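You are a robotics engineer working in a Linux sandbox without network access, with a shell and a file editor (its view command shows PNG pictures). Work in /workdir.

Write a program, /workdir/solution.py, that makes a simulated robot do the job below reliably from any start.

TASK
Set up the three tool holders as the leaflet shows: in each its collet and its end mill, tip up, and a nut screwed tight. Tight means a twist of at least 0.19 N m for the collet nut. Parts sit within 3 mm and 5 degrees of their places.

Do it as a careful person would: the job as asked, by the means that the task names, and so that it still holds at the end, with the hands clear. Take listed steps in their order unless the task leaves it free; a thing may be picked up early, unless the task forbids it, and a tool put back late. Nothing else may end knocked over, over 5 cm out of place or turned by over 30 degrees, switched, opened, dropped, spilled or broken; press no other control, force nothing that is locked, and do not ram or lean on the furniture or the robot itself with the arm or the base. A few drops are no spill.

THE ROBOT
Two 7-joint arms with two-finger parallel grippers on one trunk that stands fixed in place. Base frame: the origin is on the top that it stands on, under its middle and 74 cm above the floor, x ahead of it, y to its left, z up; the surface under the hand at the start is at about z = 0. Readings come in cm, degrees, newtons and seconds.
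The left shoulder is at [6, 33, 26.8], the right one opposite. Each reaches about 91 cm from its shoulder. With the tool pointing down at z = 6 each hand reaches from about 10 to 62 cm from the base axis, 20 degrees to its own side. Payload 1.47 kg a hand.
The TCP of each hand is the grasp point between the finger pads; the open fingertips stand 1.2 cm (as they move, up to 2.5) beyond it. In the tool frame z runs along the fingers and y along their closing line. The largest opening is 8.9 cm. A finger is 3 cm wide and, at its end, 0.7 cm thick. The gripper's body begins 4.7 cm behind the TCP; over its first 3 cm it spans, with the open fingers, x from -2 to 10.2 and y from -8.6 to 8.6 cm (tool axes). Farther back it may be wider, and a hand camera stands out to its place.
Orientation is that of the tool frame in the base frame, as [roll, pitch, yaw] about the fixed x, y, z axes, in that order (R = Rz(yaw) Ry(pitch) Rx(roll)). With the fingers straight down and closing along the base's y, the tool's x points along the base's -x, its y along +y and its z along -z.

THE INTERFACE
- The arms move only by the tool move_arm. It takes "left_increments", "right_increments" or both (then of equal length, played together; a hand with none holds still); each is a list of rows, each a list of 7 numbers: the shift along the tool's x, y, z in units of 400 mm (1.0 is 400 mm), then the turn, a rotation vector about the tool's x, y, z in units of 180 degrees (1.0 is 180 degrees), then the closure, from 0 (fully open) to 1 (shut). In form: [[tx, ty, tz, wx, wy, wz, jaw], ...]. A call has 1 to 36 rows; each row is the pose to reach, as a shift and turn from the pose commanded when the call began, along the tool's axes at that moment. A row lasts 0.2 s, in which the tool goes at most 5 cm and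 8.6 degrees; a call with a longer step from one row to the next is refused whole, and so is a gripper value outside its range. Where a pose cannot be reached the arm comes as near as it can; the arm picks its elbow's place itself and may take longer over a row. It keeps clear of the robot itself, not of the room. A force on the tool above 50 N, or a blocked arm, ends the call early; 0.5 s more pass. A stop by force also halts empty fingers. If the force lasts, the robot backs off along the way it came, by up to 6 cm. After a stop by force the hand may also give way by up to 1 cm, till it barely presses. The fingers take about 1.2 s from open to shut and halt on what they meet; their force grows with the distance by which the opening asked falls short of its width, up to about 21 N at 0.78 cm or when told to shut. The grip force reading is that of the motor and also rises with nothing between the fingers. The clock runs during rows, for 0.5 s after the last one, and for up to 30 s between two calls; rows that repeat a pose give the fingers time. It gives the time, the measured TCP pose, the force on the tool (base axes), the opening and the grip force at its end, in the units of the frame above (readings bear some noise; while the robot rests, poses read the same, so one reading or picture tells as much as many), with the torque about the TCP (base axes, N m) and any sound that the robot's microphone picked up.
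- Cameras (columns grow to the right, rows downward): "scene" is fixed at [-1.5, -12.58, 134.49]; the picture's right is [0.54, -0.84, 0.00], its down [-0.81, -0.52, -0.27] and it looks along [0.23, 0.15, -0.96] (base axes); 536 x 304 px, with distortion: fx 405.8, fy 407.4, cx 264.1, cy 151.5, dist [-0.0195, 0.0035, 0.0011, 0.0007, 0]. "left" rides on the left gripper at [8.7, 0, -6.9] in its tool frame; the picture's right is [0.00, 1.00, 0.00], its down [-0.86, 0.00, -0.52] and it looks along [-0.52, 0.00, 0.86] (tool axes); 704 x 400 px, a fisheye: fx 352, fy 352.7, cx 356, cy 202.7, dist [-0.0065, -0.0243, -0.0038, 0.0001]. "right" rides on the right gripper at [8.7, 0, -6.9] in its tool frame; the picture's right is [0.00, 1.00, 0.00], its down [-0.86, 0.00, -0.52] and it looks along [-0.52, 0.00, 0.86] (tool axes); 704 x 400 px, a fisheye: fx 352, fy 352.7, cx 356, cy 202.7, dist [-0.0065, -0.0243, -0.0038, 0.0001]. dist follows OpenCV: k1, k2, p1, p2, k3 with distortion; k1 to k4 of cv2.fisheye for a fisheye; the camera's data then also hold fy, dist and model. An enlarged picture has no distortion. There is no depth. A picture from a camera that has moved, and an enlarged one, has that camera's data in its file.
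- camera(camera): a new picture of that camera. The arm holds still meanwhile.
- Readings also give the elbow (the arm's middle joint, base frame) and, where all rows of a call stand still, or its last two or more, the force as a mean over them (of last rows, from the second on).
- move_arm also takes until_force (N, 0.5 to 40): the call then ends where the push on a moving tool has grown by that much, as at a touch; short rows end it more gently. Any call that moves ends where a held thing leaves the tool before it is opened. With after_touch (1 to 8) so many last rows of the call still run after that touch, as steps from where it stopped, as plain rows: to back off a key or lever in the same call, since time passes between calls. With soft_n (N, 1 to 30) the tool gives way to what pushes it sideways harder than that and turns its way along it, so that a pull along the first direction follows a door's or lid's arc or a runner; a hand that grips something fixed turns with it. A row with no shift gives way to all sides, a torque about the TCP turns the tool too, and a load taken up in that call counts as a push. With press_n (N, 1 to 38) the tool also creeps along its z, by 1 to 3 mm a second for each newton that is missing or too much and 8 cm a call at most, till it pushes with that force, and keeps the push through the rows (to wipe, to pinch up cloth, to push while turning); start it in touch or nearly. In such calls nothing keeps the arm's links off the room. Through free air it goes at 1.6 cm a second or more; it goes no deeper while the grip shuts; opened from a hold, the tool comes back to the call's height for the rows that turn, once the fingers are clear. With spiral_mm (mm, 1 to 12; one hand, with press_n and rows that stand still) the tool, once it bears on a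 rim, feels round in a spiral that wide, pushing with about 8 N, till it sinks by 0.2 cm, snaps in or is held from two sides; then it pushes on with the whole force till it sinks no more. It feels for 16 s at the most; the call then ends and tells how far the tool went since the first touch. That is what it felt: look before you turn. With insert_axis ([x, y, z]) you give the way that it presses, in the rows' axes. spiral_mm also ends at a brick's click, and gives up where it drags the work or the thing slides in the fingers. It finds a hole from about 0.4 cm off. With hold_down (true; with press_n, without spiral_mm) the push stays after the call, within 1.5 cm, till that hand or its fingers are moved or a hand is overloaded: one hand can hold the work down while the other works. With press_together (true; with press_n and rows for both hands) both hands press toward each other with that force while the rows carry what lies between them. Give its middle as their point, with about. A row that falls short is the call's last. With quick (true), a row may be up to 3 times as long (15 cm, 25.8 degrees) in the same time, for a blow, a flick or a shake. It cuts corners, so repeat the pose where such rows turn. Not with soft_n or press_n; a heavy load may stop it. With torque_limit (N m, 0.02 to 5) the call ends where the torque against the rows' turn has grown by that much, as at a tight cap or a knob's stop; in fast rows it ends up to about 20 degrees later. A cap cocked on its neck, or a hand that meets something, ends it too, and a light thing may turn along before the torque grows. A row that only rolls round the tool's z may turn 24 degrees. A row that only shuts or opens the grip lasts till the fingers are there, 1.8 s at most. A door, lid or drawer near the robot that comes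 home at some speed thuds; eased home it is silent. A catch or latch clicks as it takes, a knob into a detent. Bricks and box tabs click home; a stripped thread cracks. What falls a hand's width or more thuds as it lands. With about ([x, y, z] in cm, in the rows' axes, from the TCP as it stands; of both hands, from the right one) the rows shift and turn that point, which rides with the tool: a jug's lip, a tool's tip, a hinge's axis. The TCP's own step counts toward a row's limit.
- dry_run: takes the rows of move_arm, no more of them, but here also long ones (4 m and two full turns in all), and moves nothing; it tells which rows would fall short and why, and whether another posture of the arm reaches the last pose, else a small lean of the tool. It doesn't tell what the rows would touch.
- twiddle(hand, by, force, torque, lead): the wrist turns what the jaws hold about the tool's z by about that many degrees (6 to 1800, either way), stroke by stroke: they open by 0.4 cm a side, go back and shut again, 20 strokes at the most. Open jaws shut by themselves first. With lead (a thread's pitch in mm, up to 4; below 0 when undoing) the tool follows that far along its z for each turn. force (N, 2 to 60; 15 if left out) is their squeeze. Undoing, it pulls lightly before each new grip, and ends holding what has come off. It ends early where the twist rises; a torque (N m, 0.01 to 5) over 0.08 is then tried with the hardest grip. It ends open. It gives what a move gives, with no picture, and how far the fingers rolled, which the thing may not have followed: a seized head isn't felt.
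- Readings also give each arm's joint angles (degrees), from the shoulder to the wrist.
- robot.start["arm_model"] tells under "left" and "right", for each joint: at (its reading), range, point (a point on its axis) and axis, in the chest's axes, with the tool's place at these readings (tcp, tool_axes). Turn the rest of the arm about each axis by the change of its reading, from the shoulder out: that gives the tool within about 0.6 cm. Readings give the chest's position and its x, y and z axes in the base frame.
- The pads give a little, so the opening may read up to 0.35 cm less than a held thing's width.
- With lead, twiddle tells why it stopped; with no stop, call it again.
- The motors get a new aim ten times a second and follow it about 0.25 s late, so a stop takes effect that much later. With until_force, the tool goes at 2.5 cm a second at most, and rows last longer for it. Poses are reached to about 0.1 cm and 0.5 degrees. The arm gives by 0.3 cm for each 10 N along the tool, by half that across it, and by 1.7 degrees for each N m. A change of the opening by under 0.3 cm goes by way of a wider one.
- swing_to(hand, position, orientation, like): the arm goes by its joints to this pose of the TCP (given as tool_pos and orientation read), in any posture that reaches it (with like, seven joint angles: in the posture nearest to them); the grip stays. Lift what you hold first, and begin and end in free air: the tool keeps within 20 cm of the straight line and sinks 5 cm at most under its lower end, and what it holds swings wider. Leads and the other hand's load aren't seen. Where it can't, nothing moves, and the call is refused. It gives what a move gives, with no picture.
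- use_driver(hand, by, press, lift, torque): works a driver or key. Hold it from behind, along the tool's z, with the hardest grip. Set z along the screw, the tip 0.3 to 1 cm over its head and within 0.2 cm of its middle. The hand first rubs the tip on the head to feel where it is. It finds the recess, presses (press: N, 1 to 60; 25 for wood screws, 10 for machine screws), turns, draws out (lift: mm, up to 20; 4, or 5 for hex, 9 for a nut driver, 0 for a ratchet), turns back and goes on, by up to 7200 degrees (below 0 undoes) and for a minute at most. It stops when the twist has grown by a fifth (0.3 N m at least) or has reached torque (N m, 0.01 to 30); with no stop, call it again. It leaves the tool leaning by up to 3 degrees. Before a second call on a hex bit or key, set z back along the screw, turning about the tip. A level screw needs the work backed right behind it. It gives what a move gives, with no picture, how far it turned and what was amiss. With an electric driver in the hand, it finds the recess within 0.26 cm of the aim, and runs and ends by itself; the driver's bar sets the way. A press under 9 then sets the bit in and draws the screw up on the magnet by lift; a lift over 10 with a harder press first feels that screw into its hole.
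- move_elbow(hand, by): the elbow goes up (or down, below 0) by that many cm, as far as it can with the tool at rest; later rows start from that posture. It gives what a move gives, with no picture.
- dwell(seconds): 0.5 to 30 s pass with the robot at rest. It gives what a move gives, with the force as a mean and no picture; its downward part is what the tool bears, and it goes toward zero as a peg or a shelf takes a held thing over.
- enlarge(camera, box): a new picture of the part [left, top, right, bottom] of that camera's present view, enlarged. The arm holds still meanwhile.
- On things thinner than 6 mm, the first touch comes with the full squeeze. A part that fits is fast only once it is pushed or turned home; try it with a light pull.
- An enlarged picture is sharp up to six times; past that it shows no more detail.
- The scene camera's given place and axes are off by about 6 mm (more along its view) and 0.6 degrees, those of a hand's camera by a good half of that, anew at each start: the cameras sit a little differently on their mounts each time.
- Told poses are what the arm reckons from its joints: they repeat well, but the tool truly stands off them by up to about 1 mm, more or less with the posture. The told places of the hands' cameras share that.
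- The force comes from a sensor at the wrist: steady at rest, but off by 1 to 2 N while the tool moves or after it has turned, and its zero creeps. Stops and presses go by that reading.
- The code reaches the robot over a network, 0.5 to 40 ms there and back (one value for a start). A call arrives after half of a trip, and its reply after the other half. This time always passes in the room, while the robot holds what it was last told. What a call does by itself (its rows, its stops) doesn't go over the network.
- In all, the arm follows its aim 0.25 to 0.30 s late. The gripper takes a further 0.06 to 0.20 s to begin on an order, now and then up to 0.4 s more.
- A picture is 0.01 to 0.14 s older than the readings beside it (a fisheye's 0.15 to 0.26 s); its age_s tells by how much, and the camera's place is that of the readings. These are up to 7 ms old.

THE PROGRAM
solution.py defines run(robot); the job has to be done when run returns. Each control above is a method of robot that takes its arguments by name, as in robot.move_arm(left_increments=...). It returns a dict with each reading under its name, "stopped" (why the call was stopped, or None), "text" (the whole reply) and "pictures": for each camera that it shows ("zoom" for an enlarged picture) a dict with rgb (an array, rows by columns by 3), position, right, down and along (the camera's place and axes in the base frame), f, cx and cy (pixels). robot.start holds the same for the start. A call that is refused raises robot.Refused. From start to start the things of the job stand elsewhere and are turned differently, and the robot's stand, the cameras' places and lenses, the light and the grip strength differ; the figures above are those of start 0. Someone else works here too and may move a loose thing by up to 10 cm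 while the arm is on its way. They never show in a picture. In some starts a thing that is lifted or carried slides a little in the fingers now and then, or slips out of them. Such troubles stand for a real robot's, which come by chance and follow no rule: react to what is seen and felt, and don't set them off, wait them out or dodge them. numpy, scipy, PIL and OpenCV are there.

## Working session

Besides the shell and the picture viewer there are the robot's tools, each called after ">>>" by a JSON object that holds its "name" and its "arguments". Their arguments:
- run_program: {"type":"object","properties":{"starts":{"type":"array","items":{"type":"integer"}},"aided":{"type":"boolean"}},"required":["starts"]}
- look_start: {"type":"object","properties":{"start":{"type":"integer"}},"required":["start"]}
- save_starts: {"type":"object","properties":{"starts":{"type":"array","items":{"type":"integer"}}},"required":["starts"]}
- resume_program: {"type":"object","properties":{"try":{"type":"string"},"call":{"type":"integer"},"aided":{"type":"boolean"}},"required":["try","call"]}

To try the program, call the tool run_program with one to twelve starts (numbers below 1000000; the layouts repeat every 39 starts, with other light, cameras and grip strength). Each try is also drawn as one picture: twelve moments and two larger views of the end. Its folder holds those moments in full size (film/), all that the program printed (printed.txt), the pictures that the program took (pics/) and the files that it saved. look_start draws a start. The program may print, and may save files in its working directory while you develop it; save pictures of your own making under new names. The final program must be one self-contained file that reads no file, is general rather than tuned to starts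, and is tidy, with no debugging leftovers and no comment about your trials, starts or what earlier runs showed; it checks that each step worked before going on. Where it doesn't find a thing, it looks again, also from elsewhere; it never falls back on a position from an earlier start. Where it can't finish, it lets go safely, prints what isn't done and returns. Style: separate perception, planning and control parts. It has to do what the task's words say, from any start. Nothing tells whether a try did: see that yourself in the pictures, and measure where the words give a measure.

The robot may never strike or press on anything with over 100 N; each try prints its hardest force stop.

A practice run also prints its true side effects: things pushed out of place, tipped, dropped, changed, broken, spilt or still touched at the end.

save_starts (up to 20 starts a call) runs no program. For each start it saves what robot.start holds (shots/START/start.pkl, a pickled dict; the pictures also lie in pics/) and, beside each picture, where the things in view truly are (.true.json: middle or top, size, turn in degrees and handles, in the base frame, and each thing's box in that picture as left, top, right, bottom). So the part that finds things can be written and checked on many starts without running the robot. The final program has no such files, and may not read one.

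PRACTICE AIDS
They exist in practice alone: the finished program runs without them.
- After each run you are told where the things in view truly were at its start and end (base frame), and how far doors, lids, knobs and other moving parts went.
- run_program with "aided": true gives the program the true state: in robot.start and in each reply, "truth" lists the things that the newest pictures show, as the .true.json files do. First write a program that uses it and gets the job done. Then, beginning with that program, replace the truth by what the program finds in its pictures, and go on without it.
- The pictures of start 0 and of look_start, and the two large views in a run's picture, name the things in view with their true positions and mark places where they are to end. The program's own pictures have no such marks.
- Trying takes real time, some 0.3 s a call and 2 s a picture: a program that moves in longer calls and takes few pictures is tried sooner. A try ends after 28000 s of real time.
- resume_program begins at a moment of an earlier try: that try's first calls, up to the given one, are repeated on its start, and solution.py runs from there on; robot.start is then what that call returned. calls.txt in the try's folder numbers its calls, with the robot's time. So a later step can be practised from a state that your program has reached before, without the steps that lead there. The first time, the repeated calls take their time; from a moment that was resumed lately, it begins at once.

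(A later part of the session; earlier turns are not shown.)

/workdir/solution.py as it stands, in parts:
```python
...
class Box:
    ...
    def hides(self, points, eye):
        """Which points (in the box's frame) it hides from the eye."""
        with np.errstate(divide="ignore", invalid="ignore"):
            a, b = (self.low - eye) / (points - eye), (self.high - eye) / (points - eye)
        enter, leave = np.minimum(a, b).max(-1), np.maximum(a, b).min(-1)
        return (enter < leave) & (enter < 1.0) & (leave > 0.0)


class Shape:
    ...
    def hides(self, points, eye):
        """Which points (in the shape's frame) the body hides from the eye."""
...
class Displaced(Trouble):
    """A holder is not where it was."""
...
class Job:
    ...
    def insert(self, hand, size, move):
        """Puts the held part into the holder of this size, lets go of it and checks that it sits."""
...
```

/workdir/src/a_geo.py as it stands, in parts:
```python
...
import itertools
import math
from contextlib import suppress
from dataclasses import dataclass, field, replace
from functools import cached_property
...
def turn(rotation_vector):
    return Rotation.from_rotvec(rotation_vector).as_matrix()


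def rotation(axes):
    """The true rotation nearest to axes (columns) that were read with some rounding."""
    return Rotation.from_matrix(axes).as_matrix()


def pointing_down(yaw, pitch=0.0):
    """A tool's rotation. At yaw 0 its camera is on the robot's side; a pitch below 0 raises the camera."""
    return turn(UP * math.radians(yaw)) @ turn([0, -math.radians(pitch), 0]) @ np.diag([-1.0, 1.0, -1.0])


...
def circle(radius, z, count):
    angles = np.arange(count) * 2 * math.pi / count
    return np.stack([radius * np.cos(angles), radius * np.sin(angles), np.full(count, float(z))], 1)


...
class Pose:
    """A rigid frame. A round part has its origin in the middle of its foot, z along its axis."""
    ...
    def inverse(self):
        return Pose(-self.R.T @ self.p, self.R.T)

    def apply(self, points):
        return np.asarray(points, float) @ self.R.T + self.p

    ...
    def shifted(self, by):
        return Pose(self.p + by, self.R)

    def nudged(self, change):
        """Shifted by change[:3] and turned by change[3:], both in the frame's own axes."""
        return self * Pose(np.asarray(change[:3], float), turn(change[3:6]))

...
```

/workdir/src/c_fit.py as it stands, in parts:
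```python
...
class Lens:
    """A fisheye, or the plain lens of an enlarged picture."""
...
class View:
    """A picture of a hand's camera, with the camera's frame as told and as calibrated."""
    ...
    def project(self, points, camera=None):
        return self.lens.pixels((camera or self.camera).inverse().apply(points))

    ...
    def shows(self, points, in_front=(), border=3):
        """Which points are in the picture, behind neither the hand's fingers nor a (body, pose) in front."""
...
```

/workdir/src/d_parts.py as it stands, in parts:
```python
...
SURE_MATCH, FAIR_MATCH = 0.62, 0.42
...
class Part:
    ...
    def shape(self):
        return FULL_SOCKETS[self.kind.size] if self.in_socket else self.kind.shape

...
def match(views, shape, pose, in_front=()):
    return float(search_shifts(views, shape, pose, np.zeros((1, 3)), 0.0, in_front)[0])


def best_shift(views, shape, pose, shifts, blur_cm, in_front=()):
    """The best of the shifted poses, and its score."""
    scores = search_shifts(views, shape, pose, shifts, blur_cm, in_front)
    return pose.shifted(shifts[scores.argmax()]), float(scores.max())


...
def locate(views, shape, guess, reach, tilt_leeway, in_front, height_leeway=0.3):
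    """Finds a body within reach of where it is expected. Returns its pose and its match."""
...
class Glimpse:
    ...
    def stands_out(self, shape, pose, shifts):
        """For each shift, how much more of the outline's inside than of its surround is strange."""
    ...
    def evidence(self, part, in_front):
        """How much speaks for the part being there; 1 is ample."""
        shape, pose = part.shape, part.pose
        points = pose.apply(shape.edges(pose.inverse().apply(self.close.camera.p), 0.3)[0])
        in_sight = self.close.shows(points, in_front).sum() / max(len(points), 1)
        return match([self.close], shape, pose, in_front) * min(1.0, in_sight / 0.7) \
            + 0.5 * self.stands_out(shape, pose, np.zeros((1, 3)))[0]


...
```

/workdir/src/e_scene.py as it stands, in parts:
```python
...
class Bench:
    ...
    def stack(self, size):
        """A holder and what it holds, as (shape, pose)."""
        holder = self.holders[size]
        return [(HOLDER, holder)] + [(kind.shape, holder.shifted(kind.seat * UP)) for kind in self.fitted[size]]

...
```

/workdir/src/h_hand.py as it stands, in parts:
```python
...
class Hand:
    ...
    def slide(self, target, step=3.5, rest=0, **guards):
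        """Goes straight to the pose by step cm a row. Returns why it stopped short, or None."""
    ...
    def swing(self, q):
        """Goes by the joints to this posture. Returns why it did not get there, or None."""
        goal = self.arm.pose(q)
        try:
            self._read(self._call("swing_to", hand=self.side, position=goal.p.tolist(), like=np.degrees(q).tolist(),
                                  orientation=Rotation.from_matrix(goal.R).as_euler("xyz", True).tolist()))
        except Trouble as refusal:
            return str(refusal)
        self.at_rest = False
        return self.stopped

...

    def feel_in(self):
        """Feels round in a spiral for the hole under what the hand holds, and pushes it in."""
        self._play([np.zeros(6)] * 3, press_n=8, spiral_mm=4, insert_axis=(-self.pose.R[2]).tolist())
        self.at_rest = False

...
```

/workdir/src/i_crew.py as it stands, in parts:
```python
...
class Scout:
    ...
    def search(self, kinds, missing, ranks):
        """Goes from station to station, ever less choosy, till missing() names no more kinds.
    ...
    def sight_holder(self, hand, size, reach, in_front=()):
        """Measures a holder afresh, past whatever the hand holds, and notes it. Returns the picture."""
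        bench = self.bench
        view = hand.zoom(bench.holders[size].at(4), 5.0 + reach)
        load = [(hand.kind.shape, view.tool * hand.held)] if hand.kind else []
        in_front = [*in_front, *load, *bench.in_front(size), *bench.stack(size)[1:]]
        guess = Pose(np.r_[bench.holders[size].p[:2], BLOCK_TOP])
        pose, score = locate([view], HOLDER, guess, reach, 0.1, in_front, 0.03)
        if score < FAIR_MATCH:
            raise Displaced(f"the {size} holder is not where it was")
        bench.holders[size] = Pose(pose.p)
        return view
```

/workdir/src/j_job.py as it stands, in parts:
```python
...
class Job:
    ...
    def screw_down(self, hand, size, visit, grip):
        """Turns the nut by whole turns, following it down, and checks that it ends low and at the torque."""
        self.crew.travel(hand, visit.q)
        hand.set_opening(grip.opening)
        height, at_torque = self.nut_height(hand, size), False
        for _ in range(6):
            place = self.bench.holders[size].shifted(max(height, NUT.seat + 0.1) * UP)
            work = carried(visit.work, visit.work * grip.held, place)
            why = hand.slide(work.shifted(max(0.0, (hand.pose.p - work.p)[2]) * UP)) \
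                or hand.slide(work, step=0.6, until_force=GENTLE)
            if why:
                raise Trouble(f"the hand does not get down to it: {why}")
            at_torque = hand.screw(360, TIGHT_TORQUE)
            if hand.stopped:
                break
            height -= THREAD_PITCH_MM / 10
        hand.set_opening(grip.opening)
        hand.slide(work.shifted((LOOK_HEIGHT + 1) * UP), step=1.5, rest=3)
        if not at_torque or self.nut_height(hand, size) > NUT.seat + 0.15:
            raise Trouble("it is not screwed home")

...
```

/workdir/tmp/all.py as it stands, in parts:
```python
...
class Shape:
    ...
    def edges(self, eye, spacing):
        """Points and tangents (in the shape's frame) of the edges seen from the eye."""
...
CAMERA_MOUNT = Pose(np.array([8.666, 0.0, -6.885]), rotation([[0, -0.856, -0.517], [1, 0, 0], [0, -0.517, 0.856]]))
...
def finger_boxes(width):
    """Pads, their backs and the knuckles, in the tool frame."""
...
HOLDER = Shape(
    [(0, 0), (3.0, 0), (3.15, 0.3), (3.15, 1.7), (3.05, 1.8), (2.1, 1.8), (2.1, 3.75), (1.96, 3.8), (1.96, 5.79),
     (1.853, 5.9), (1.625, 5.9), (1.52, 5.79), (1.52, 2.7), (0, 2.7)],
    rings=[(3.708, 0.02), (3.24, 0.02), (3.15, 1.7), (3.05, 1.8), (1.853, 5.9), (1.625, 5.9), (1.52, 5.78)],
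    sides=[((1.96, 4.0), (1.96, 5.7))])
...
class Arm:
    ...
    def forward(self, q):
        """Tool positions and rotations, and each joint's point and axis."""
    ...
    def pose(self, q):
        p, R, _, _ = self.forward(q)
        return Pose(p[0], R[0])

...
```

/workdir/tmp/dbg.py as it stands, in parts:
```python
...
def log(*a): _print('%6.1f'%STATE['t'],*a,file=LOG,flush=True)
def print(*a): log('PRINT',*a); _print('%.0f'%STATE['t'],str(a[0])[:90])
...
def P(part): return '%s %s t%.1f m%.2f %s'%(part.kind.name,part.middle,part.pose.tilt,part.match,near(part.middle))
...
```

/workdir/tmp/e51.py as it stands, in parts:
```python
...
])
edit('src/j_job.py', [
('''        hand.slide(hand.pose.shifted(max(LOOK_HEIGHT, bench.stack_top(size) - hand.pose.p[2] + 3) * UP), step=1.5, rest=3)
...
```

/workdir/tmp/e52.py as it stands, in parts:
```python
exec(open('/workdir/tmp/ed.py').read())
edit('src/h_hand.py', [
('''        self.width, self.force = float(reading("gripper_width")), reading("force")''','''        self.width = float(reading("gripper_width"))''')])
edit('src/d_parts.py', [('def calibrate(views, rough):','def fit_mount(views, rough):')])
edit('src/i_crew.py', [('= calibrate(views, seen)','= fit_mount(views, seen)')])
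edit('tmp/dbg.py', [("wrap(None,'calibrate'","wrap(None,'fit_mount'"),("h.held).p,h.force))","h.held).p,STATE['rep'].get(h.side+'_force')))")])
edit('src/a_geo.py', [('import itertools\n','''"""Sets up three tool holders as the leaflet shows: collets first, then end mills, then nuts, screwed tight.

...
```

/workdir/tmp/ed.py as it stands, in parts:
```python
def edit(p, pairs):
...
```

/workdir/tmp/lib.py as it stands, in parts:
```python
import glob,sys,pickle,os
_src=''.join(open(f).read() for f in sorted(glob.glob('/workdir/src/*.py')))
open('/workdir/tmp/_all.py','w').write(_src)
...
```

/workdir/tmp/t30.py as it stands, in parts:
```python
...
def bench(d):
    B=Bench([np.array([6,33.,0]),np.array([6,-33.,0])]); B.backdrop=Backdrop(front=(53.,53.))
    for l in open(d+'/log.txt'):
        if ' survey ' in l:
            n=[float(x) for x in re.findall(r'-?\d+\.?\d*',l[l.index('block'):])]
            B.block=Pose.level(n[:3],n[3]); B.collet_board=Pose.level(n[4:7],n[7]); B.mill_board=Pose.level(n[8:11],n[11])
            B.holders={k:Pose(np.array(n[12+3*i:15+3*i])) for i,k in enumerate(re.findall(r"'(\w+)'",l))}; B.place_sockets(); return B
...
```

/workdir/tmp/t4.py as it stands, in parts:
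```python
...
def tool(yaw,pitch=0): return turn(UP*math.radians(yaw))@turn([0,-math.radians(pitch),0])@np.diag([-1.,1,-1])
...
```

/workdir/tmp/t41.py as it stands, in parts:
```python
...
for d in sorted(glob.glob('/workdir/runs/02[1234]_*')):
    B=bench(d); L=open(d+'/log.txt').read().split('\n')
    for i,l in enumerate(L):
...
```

```bash
cd /workdir; cat > tmp/e53.py <<'EOF'
exec(open('/workdir/tmp/ed.py').read())
edit('src/h_hand.py', [
('''    def feel_in(self):''','''    def unwind(self, q):
        """Rolls the hand half way back to this posture, so that the short way for the rest is within its range."""
        axis = self.arm.forward(self.q)[3][0, 6]
        return self.slide(Pose(self.pose.p, turn(axis * (q[6] - self.q[6]) / 2) @ self.pose.R))

    def feel_in(self):'''),
('''orientation=Rotation.from_matrix(goal.R).as_euler("xyz", True).tolist()))''','''orientation=roll_pitch_yaw(goal.R)))'''),
])
edit('src/j_job.py', [
('''            why = hand.slide(work.shifted(max(0.0''','''            why = hand.unwind(visit.q) or hand.slide(work.shifted(max(0.0'''),
])
edit('src/a_geo.py', [
('import math\n','import math\nimport warnings\n'),
('''def pointing_down(''','''def roll_pitch_yaw(R):
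    with warnings.catch_warnings():
        warnings.simplefilter("ignore")   # at a pitch of 90 degrees, any of the equal solutions will do
        return Rotation.from_matrix(R).as_euler("xyz", True).tolist()


def pointing_down('''),
])
EOF
python tmp/e53.py; sh build.sh; ls runs/026_start203/pics | head -5; ls runs/026_start203/pics | wc -l; awk '{printf "%s:%s:%s ",$1,$2,substr($4,1,4)}' runs/026_start203/calls.txt | cut -c1500-4800
```

```text
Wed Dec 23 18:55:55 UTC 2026
000_left.json
000_left.png
000_right.json
000_right.png
000_scene.json
304
46.1:enla 114:150.3:move 115:150.3:enla 116:151.4:move 117:153.8:move 118:155.6:move 119:157.4:move 120:159.3:move 121:161.6:swin 122:162.8:dwel 123:162.8:enla 124:162.9:enla 125:166.3:move 126:166.3:enla 127:166.4:enla 128:167.4:move 129:169.9:move 130:171.1:move 131:173.0:move 132:173.0:enla 133:175.6:swin 134:176.4:move 135:177.5:dwel 136:177.5:enla 137:177.8:came 138:180.3:move 139:180.3:enla 140:181.4:move 141:183.7:move 142:184.8:move 143:186.6:move 144:188.5:move 145:191.0:swin 146:192.1:dwel 147:192.1:enla 148:192.3:enla 149:195.6:move 150:195.6:enla 151:195.8:enla 152:196.7:move 153:199.2:move 154:200.4:move 155:202.5:move 156:202.5:enla 157:206.7:swin 158:209.8:swin 159:211.5:move 160:212.6:dwel 161:212.6:enla 162:212.8:came 163:215.3:move 164:215.4:enla 165:216.3:move 166:218.6:move 167:219.9:move 168:221.7:move 169:223.6:move 170:225.6:swin 171:226.8:move 172:227.9:dwel 173:227.9:came 174:231.3:swin 175:233.9:swin 176:235.0:dwel 177:235.1:enla 178:237.7:swin 179:239.9:swin 180:241.0:dwel 181:241.0:came 182:241.2:enla 183:241.5:enla 184:246.8:swin 185:247.9:dwel 186:247.9:came 187:248.0:enla 188:250.5:swin 189:251.6:dwel 190:251.7:came 191:251.7:enla 192:256.2:swin 193:257.0:move 194:258.1:dwel 195:258.1:enla 196:258.3:came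 197:260.1:move 198:260.1:enla 199:261.0:move 200:263.3:move 201:264.7:move 202:266.4:move 203:267.6:move 204:269.9:swin 205:271.7:swin 206:272.8:dwel 207:272.8:enla 208:272.9:enla 209:278.1:move 210:279.2:move 211:280.0:move 212:281.1:dwel 213:281.1:came 214:281.4:enla 215:284.4:swin 216:285.8:swin 217:286.9:dwel 218:286.9:came 219:288.2:swin 220:289.3:dwel 221:289.3:came 222:290.7:swin 223:291.8:dwel 224:291.8:came 225:293.2:swin 226:294.3:dwel 227:294.4:came 228:296.9:swin 229:298.0:dwel 230:298.0:came 231:299.1:swin 232:300.2:dwel 233:300.2:came 234:301.6:swin 235:302.7:dwel 236:302.7:came 237:304.1:swin 238:305.3:dwel 239:305.3:came 240:312.2:swin 241:313.3:dwel 242:313.3:enla 243:313.5:enla 244:313.6:enla 245:315.6:swin 246:316.8:dwel 247:316.8:enla 248:319.7:swin 249:322.7:swin 250:323.6:move 251:324.8:dwel 252:324.8:enla 253:324.9:came 254:327.8:move 255:327.8:enla 256:328.8:move 257:331.1:move 258:332.5:move 259:334.2:move 260:336.4:move 261:338.5:swin 262:339.6:dwel 263:339.7:enla 264:339.8:enla 265:344.0:move 266:344.0:enla 267:344.1:enla 268:345.0:move 269:349.3:move 270:350.5:move 271:352.4:move 272:352.4:enla 273:355.2:swin 274:356.9:move 275:358.0:dwel 276:358.0:enla 277:358.2:came 278:361.1:move 279:361.1:enla 280:361.9:move 281:364.3:move 282:365.6:move 283:367.4:move 284:369.7:move 285:371.2:swin 286:372.3:dwel 287:372.3:enla 288:372.5:enla 289:375.8:move 290:375.8:enla 291:375.9:enla 292:376.8:move 293:381.2:move 294:382.7:move 295:384.7:move 296:384.7:enla 297:388.2:swin 298:391.5:swin 299:392.6:move 300:393.7:dwel 301:393.8:enla 302:394.1:came 303:397.2:move 304:397.2:enla 305:398.3:move 306:400.7:move 307:402.5:move 308:404.3:move 309:407.0:move 310:408.3:move 311:409.4:dwel 312:409.5:came 313:409.8:enla 314:411.7:swin 315:412.4:move 316:413.6:dwel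 317:413.6:enla 318:414.0:came 319:417.0:move 320:417.1:enla 321:418.1:move 322:420.5:move 323:422.3:move 324:424.1:move 325:426.6:move 326:428.8:swin 327:429.9:dwel 328:429.9:enla 329:430.0:enla 330:432.9:move 331:432.9:enla 332:433.1:enla 333:43
```

```bash
cd /workdir; ls runs/026_start203/pics | grep png | tr '\n' ' ' | cut -c1-1500; head -c 700 runs/026_start203/pics/$(ls runs/026_start203/pics | grep zoom.json | head -1)
```

```text
000_left.png 000_right.png 000_scene.png 006_right.png 009_right.png 013_right.png 016_right.png 020_left.png 023_left.png 027_left.png 030_left.png 034_zoom.png 035_zoom.png 036_zoom.png 039_zoom.png 043_zoom.png 047_zoom.png 052_zoom.png 056_zoom.png 060_zoom.png 065_left.png 066_zoom.png 070_left.png 071_zoom.png 072_zoom.png 073_zoom.png 074_zoom.png 078_left.png 079_zoom.png 083_left.png 086_right.png 090_right.png 091_zoom.png 092_zoom.png 095_right.png 096_zoom.png 097_zoom.png 103_zoom.png 104_left.png 107_zoom.png 117_zoom.png 118_zoom.png 120_zoom.png 121_zoom.png 127_zoom.png 132_zoom.png 133_left.png 134_zoom.png 136_zoom.png 146_zoom.png 147_zoom.png 149_zoom.png 150_zoom.png 156_zoom.png 160_zoom.png 161_left.png 163_zoom.png 172_zoom.png 173_zoom.png 176_zoom.png 177_zoom.png 182_zoom.png 188_zoom.png 189_right.png 191_zoom.png 201_right.png 206_zoom.png 210_right.png 211_zoom.png 212_zoom.png 216_right.png 217_zoom.png 220_right.png 221_zoom.png 225_zoom.png 226_right.png 229_zoom.png 238_zoom.png 239_zoom.png 245_right.png 246_zoom.png 250_right.png 253_right.png 256_right.png 260_right.png 263_left.png 266_left.png 269_left.png 272_left.png 276_zoom.png 277_zoom.png 278_zoom.png 281_zoom.png 286_zoom.png 287_right.png 289_zoom.png 298_zoom.png 299_zoom.png 301_zoom.png 302_zoom.png 308_zoom.png 312_zoom.png 313_right.png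 315_zoom.png 324_zoom.png 325_zoom.png 327_zoom.png 328_zoom.png 333_zoom.png 339_zoom.png 340_left.png 342_zoom.png 350_left.png 351_zoom.
{"position": [32.53, -11.72, 37.95], "right": [-1.0, 0.0026, 0.0031], "down": [0.0035, 0.9328, 0.3605], "along": [-0.002, 0.3605, -0.9328], "f": 1197.4, "cx": 120.8, "cy": 836.0, "age_s": 0.164}
```

```bash
cd /workdir; python - <<'EOF'
import cv2,numpy as np
ims=[cv2.imread(f'runs/026_start203/pics/{n}_zoom.png') for n in (225,229,238,239,246)]
ims=[cv2.resize(i,(400,400)) for i in ims]
cv2.imwrite('tmp/o.png',np.hstack(ims))
EOF
```

```text
(no output)
```

View /workdir/tmp/o.png

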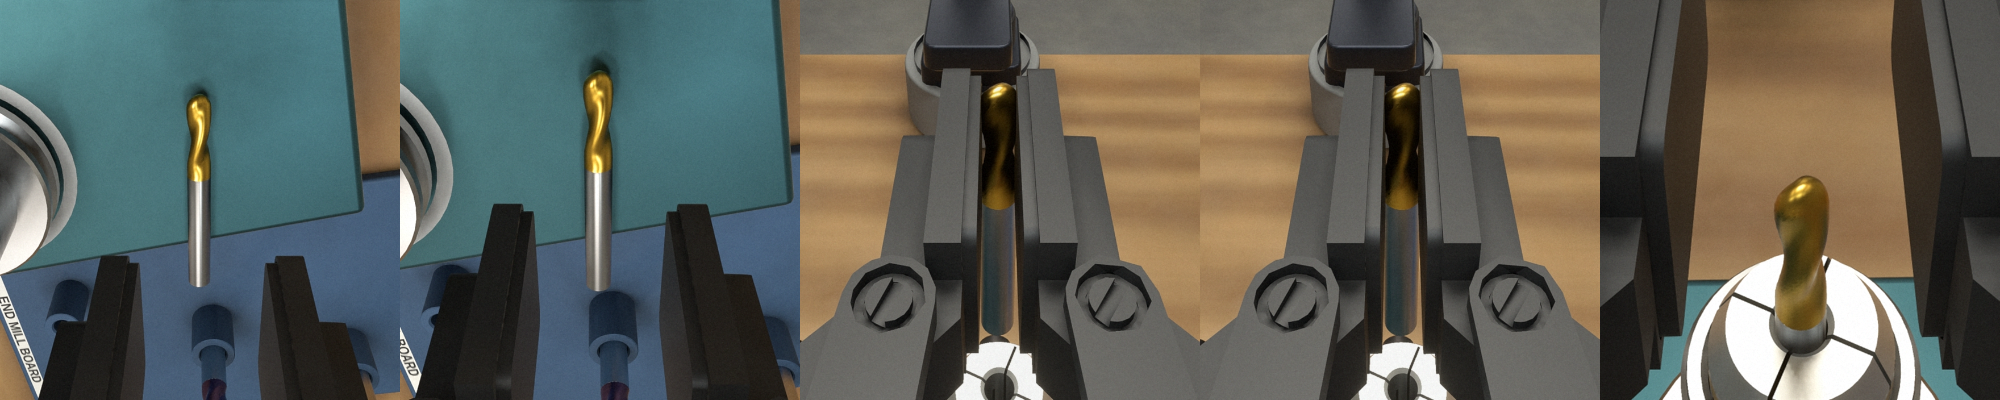

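```bash
cd /workdir; cat > tmp/t50.py <<'EOF'
import sys,json,pickle,glob,re
exec(''.join(open(f).read() for f in sorted(glob.glob('/workdir/src/*.py'))))
def load(n):
    d=json.load(open(f'runs/026_start203/pics/{n}.json')); d['rgb']=cv2.imread(f'runs/026_start203/pics/{n}.png')[:,:,::-1]; return d
outs=[]
for n,w in (('239_zoom',0.72),('246_zoom',2.4),('245_right',2.4),('201_right',2.4)):
    v=View(load(n),jaw_width=w)
    im=np.ascontiguousarray(v.rgb[:,:,::-1].astype(np.uint8))
    hp=Pose(np.array([28.2,1.7,7.4]))
    pts=hp.apply(HOLDER.edges(hp.inverse().apply(v.camera.p),0.15)[0]); s=v.shows(pts)
    print(n,len(pts),s.sum(),im.shape)
    for p,k in zip(v.project(pts),s): cv2.circle(im,tuple(int(x) for x in p),2,(0,255,0) if k else (0,0,255),-1)
    for b in finger_boxes(w):
        c=np.array(list(itertools.product(*zip(b.low,b.high))))
        for i in range(8):
            for j in range(i):
                if (c[i]!=c[j]).sum()==1:
                    cv2.polylines(im,[v.project(v.tool.apply(np.linspace(c[i],c[j],8))).astype(np.int32)],False,(255,200,0),1)
    outs.append(cv2.resize(im,(int(im.shape[1]*500/im.shape[0]),500)))
cv2.imwrite('tmp/o.png',np.vstack([np.hstack([outs[0],outs[2]]),np.hstack([outs[1],outs[3]])]))
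EOF
python tmp/t50.py
```

```text
239_zoom 588 30 (704, 704, 3)
246_zoom 584 153 (704, 704, 3)
245_right 584 127 (400, 704, 3)
201_right 586 586 (400, 704, 3)
```

View /workdir/tmp/o.png

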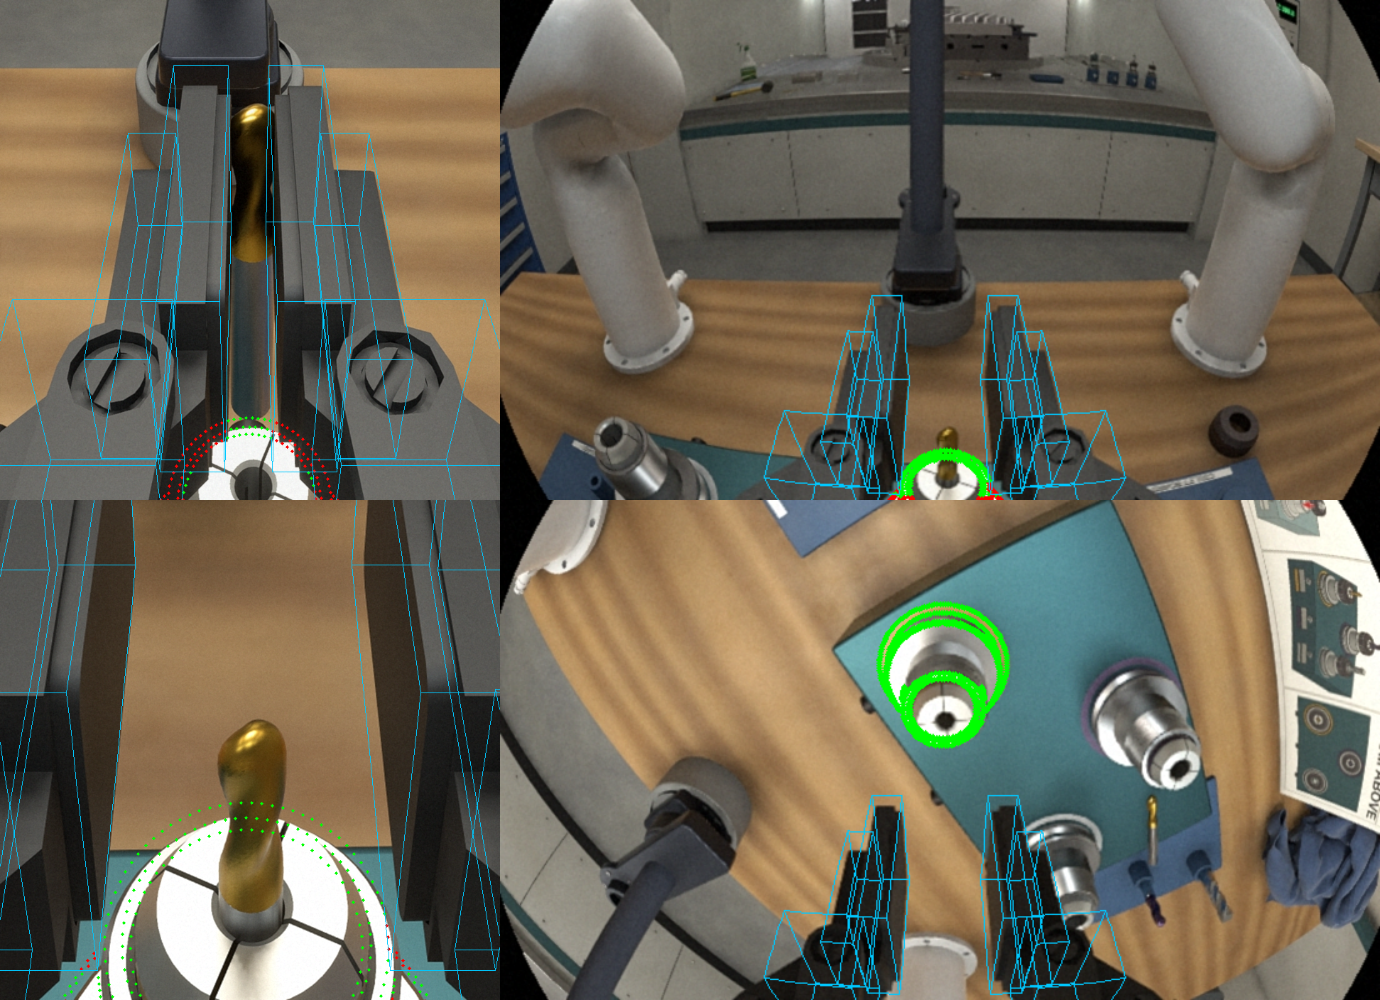

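```bash
cd /workdir; cat > tmp/t51.py <<'EOF'
import sys,json,pickle,glob,re
exec(''.join(open(f).read() for f in sorted(glob.glob('/workdir/src/*.py'))))
rows=[]
for d in sorted(glob.glob('runs/02[3457]_*')):
    for l in open(d+'/log.txt'):
        m=re.search(r'holder (v\d+) \[([^\]]*)\] moved \[([^\]]*)\] m([\d.]+)',l)
        if not m: continue
        try: P=pickle.load(open(f'{d}/{m[1]}.pkl','rb'))
        except Exception: continue
        if not P['kind']: continue
        P['rgb']=np.zeros((704,704,3),np.uint8)
        v=View.__new__(View); v.lens=Lens(P); axes=np.stack([P['right'],P['down'],P['along']],1); v.told=Pose(np.array(P['position'],float),rotation(axes)); v.camera=v.told.nudged(P['he']); v.tool=v.told*CAMERA_MOUNT.inverse(); v.jaw_width=P['width']
        hp=Pose(np.array(m[2].split(),float)); pts=hp.apply(HOLDER.edges(hp.inverse().apply(v.camera.p),0.3)[0])
        rows.append((v.shows(pts).mean(),180-v.tool.tilt,float(m[4]),d[5:],m[1],P['kind'],m[3]))
rows.sort()
print(len(rows))
for r in rows[:22]: print('%.2f t%.0f m%.2f'%r[:3],*r[3:])
print(np.percentile([r[0] for r in rows],[5,10,25,50]))
for r in sorted(rows,key=lambda r:r[2])[:10]: print('%.2f t%.0f m%.2f'%r[:3],*r[3:])
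EOF
python tmp/t51.py
```

```text
570
0.11 t75 m0.78 024_start24 v095 medium end mill 0.08 0.01 0.04
0.11 t74 m0.85 024_start24 v097 medium end mill 0.07 0.01 0.1 
0.37 t75 m0.62 023_start12 v065 medium collet  0.03 -0.04 -0.01
0.37 t75 m0.70 024_start34 v067 large collet -0.05 -0.03  0.01
0.37 t75 m0.74 023_start12 v063 medium collet 0.06 0.04 0.03
0.37 t75 m0.68 023_start13 v079 medium collet  0.03 -0.08 -0.03
0.37 t75 m0.68 024_start27 v084 medium collet -0.47 -0.77 -0.25
0.40 t45 m0.82 025_start118 v109 nut  0.14 -0.06 -0.01
0.42 t45 m0.77 024_start22 v124 nut  0.04 -0.15 -0.01
0.42 t75 m0.74 025_start116 v050 small collet -0.01 -0.02  0.03
0.47 t75 m0.32 024_start27 v086 medium collet  0.22  0.2  -0.03
0.48 t45 m0.83 024_start22 v126 nut 0.03 0.02 0.04
0.48 t75 m0.78 025_start116 v048 small collet 0.13 0.07 0.02
0.49 t75 m0.84 024_start27 v096 medium collet -0.01  0.06  0.02
0.50 t45 m0.81 025_start118 v111 nut 0.02 0.03 0.02
0.53 t75 m0.81 023_start20 v075 large collet -0.03 -0.    0.01
0.53 t75 m0.83 024_start27 v094 medium collet 0.5  0.68 0.15
0.57 t75 m0.84 023_start20 v073 large collet  0.03 -0.11  0.01
0.60 t75 m0.73 023_start13 v081 medium collet  0.04 -0.01  0.02
0.61 t30 m0.87 024_start28 v111 nut  0.   -0.09 -0.01
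0.61 t30 m0.83 024_start30 v112 nut 0.03 0.04 0.05
0.62 t75 m0.69 024_start34 v069 large collet  0.04  0.02 -0.  
[0.687402 1.       1.       1.      ]
0.47 t75 m0.32 024_start27 v086 medium collet  0.22  0.2  -0.03
0.37 t75 m0.62 023_start12 v065 medium collet  0.03 -0.04 -0.01
0.37 t75 m0.68 023_start13 v079 medium collet  0.03 -0.08 -0.03
0.37 t75 m0.68 024_start27 v084 medium collet -0.47 -0.77 -0.25
0.62 t75 m0.69 024_start34 v069 large collet  0.04  0.02 -0.  
0.37 t75 m0.70 024_start34 v067 large collet -0.05 -0.03  0.01
0.60 t75 m0.73 023_start13 v081 medium collet  0.04 -0.01  0.02
1.00 t1 m0.73 025_start113 v048 medium collet -0.01 -0.03 -0.01
1.00 t1 m0.73 025_start113 v101 nut -0.03 -0.02 -0.02
0.37 t75 m0.74 023_start12 v063 medium collet 0.06 0.04 0.03
```

```bash
cd /workdir; cat > tmp/e54.py <<'EOF'
exec(open('/workdir/tmp/ed.py').read())
edit('src/d_parts.py', [
('''def best_shift(''','''def in_sight(view, shape, pose, in_front=()):
    """The share of a body's edges that neither the fingers nor anything in front hides."""
    points = pose.apply(shape.edges(pose.inverse().apply(view.camera.p), 0.3)[0])
    return view.shows(points, in_front).sum() / max(len(points), 1)


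def best_shift('''),
('''        points = pose.apply(shape.edges(pose.inverse().apply(self.close.camera.p), 0.3)[0])
        in_sight = self.close.shows(points, in_front).sum() / max(len(points), 1)
        return match([self.close], shape, pose, in_front) * min(1.0, in_sight / 0.7) \\
''','''        weight = min(1.0, in_sight(self.close, shape, pose, in_front) / 0.7)
        return weight * match([self.close], shape, pose, in_front) \\
'''),
('''        return weight * match([self.close], shape, pose, in_front) \\
            + 0.5 * self.stands_out(shape, pose, np.zeros((1, 3)))[0]
''','''        contrast = self.stands_out(shape, pose, np.zeros((1, 3)))[0]
        return weight * match([self.close], shape, pose, in_front) + 0.5 * contrast
'''),
])
edit('src/i_crew.py', [
('''        """Measures a holder afresh, past whatever the hand holds, and notes it. Returns the picture."""
''','''        """Measures a holder afresh, past whatever the hand holds, and notes it. Returns the picture.

        A strongly tilted hand hides most of the holder; the last measurement then stands, or is only touched up.
        """
'''),
('''        pose, score = locate([view], HOLDER, guess, reach, 0.1, in_front, 0.03)
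        if score < FAIR_MATCH:
            raise Displaced(f"the {size} holder is not where it was")
        bench.holders[size] = Pose(pose.p)
''','''        hidden = in_sight(view, HOLDER, guess) < 0.55
        pose, score = locate([view], HOLDER, guess, 0.25 if hidden else reach, 0.1, in_front, 0.03)
        if score > FAIR_MATCH:
            bench.holders[size] = Pose(pose.p)
        elif not hidden:
            raise Displaced(f"the {size} holder is not where it was")
'''),
])
EOF
python tmp/e54.py; sh build.sh; cat src/*.py > solution.py; awk 'length>120' solution.py; cd /tmp; python -c "import sys; sys.path.insert(0,'/workdir'); import solution"
```

```text
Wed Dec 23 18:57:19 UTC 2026
```

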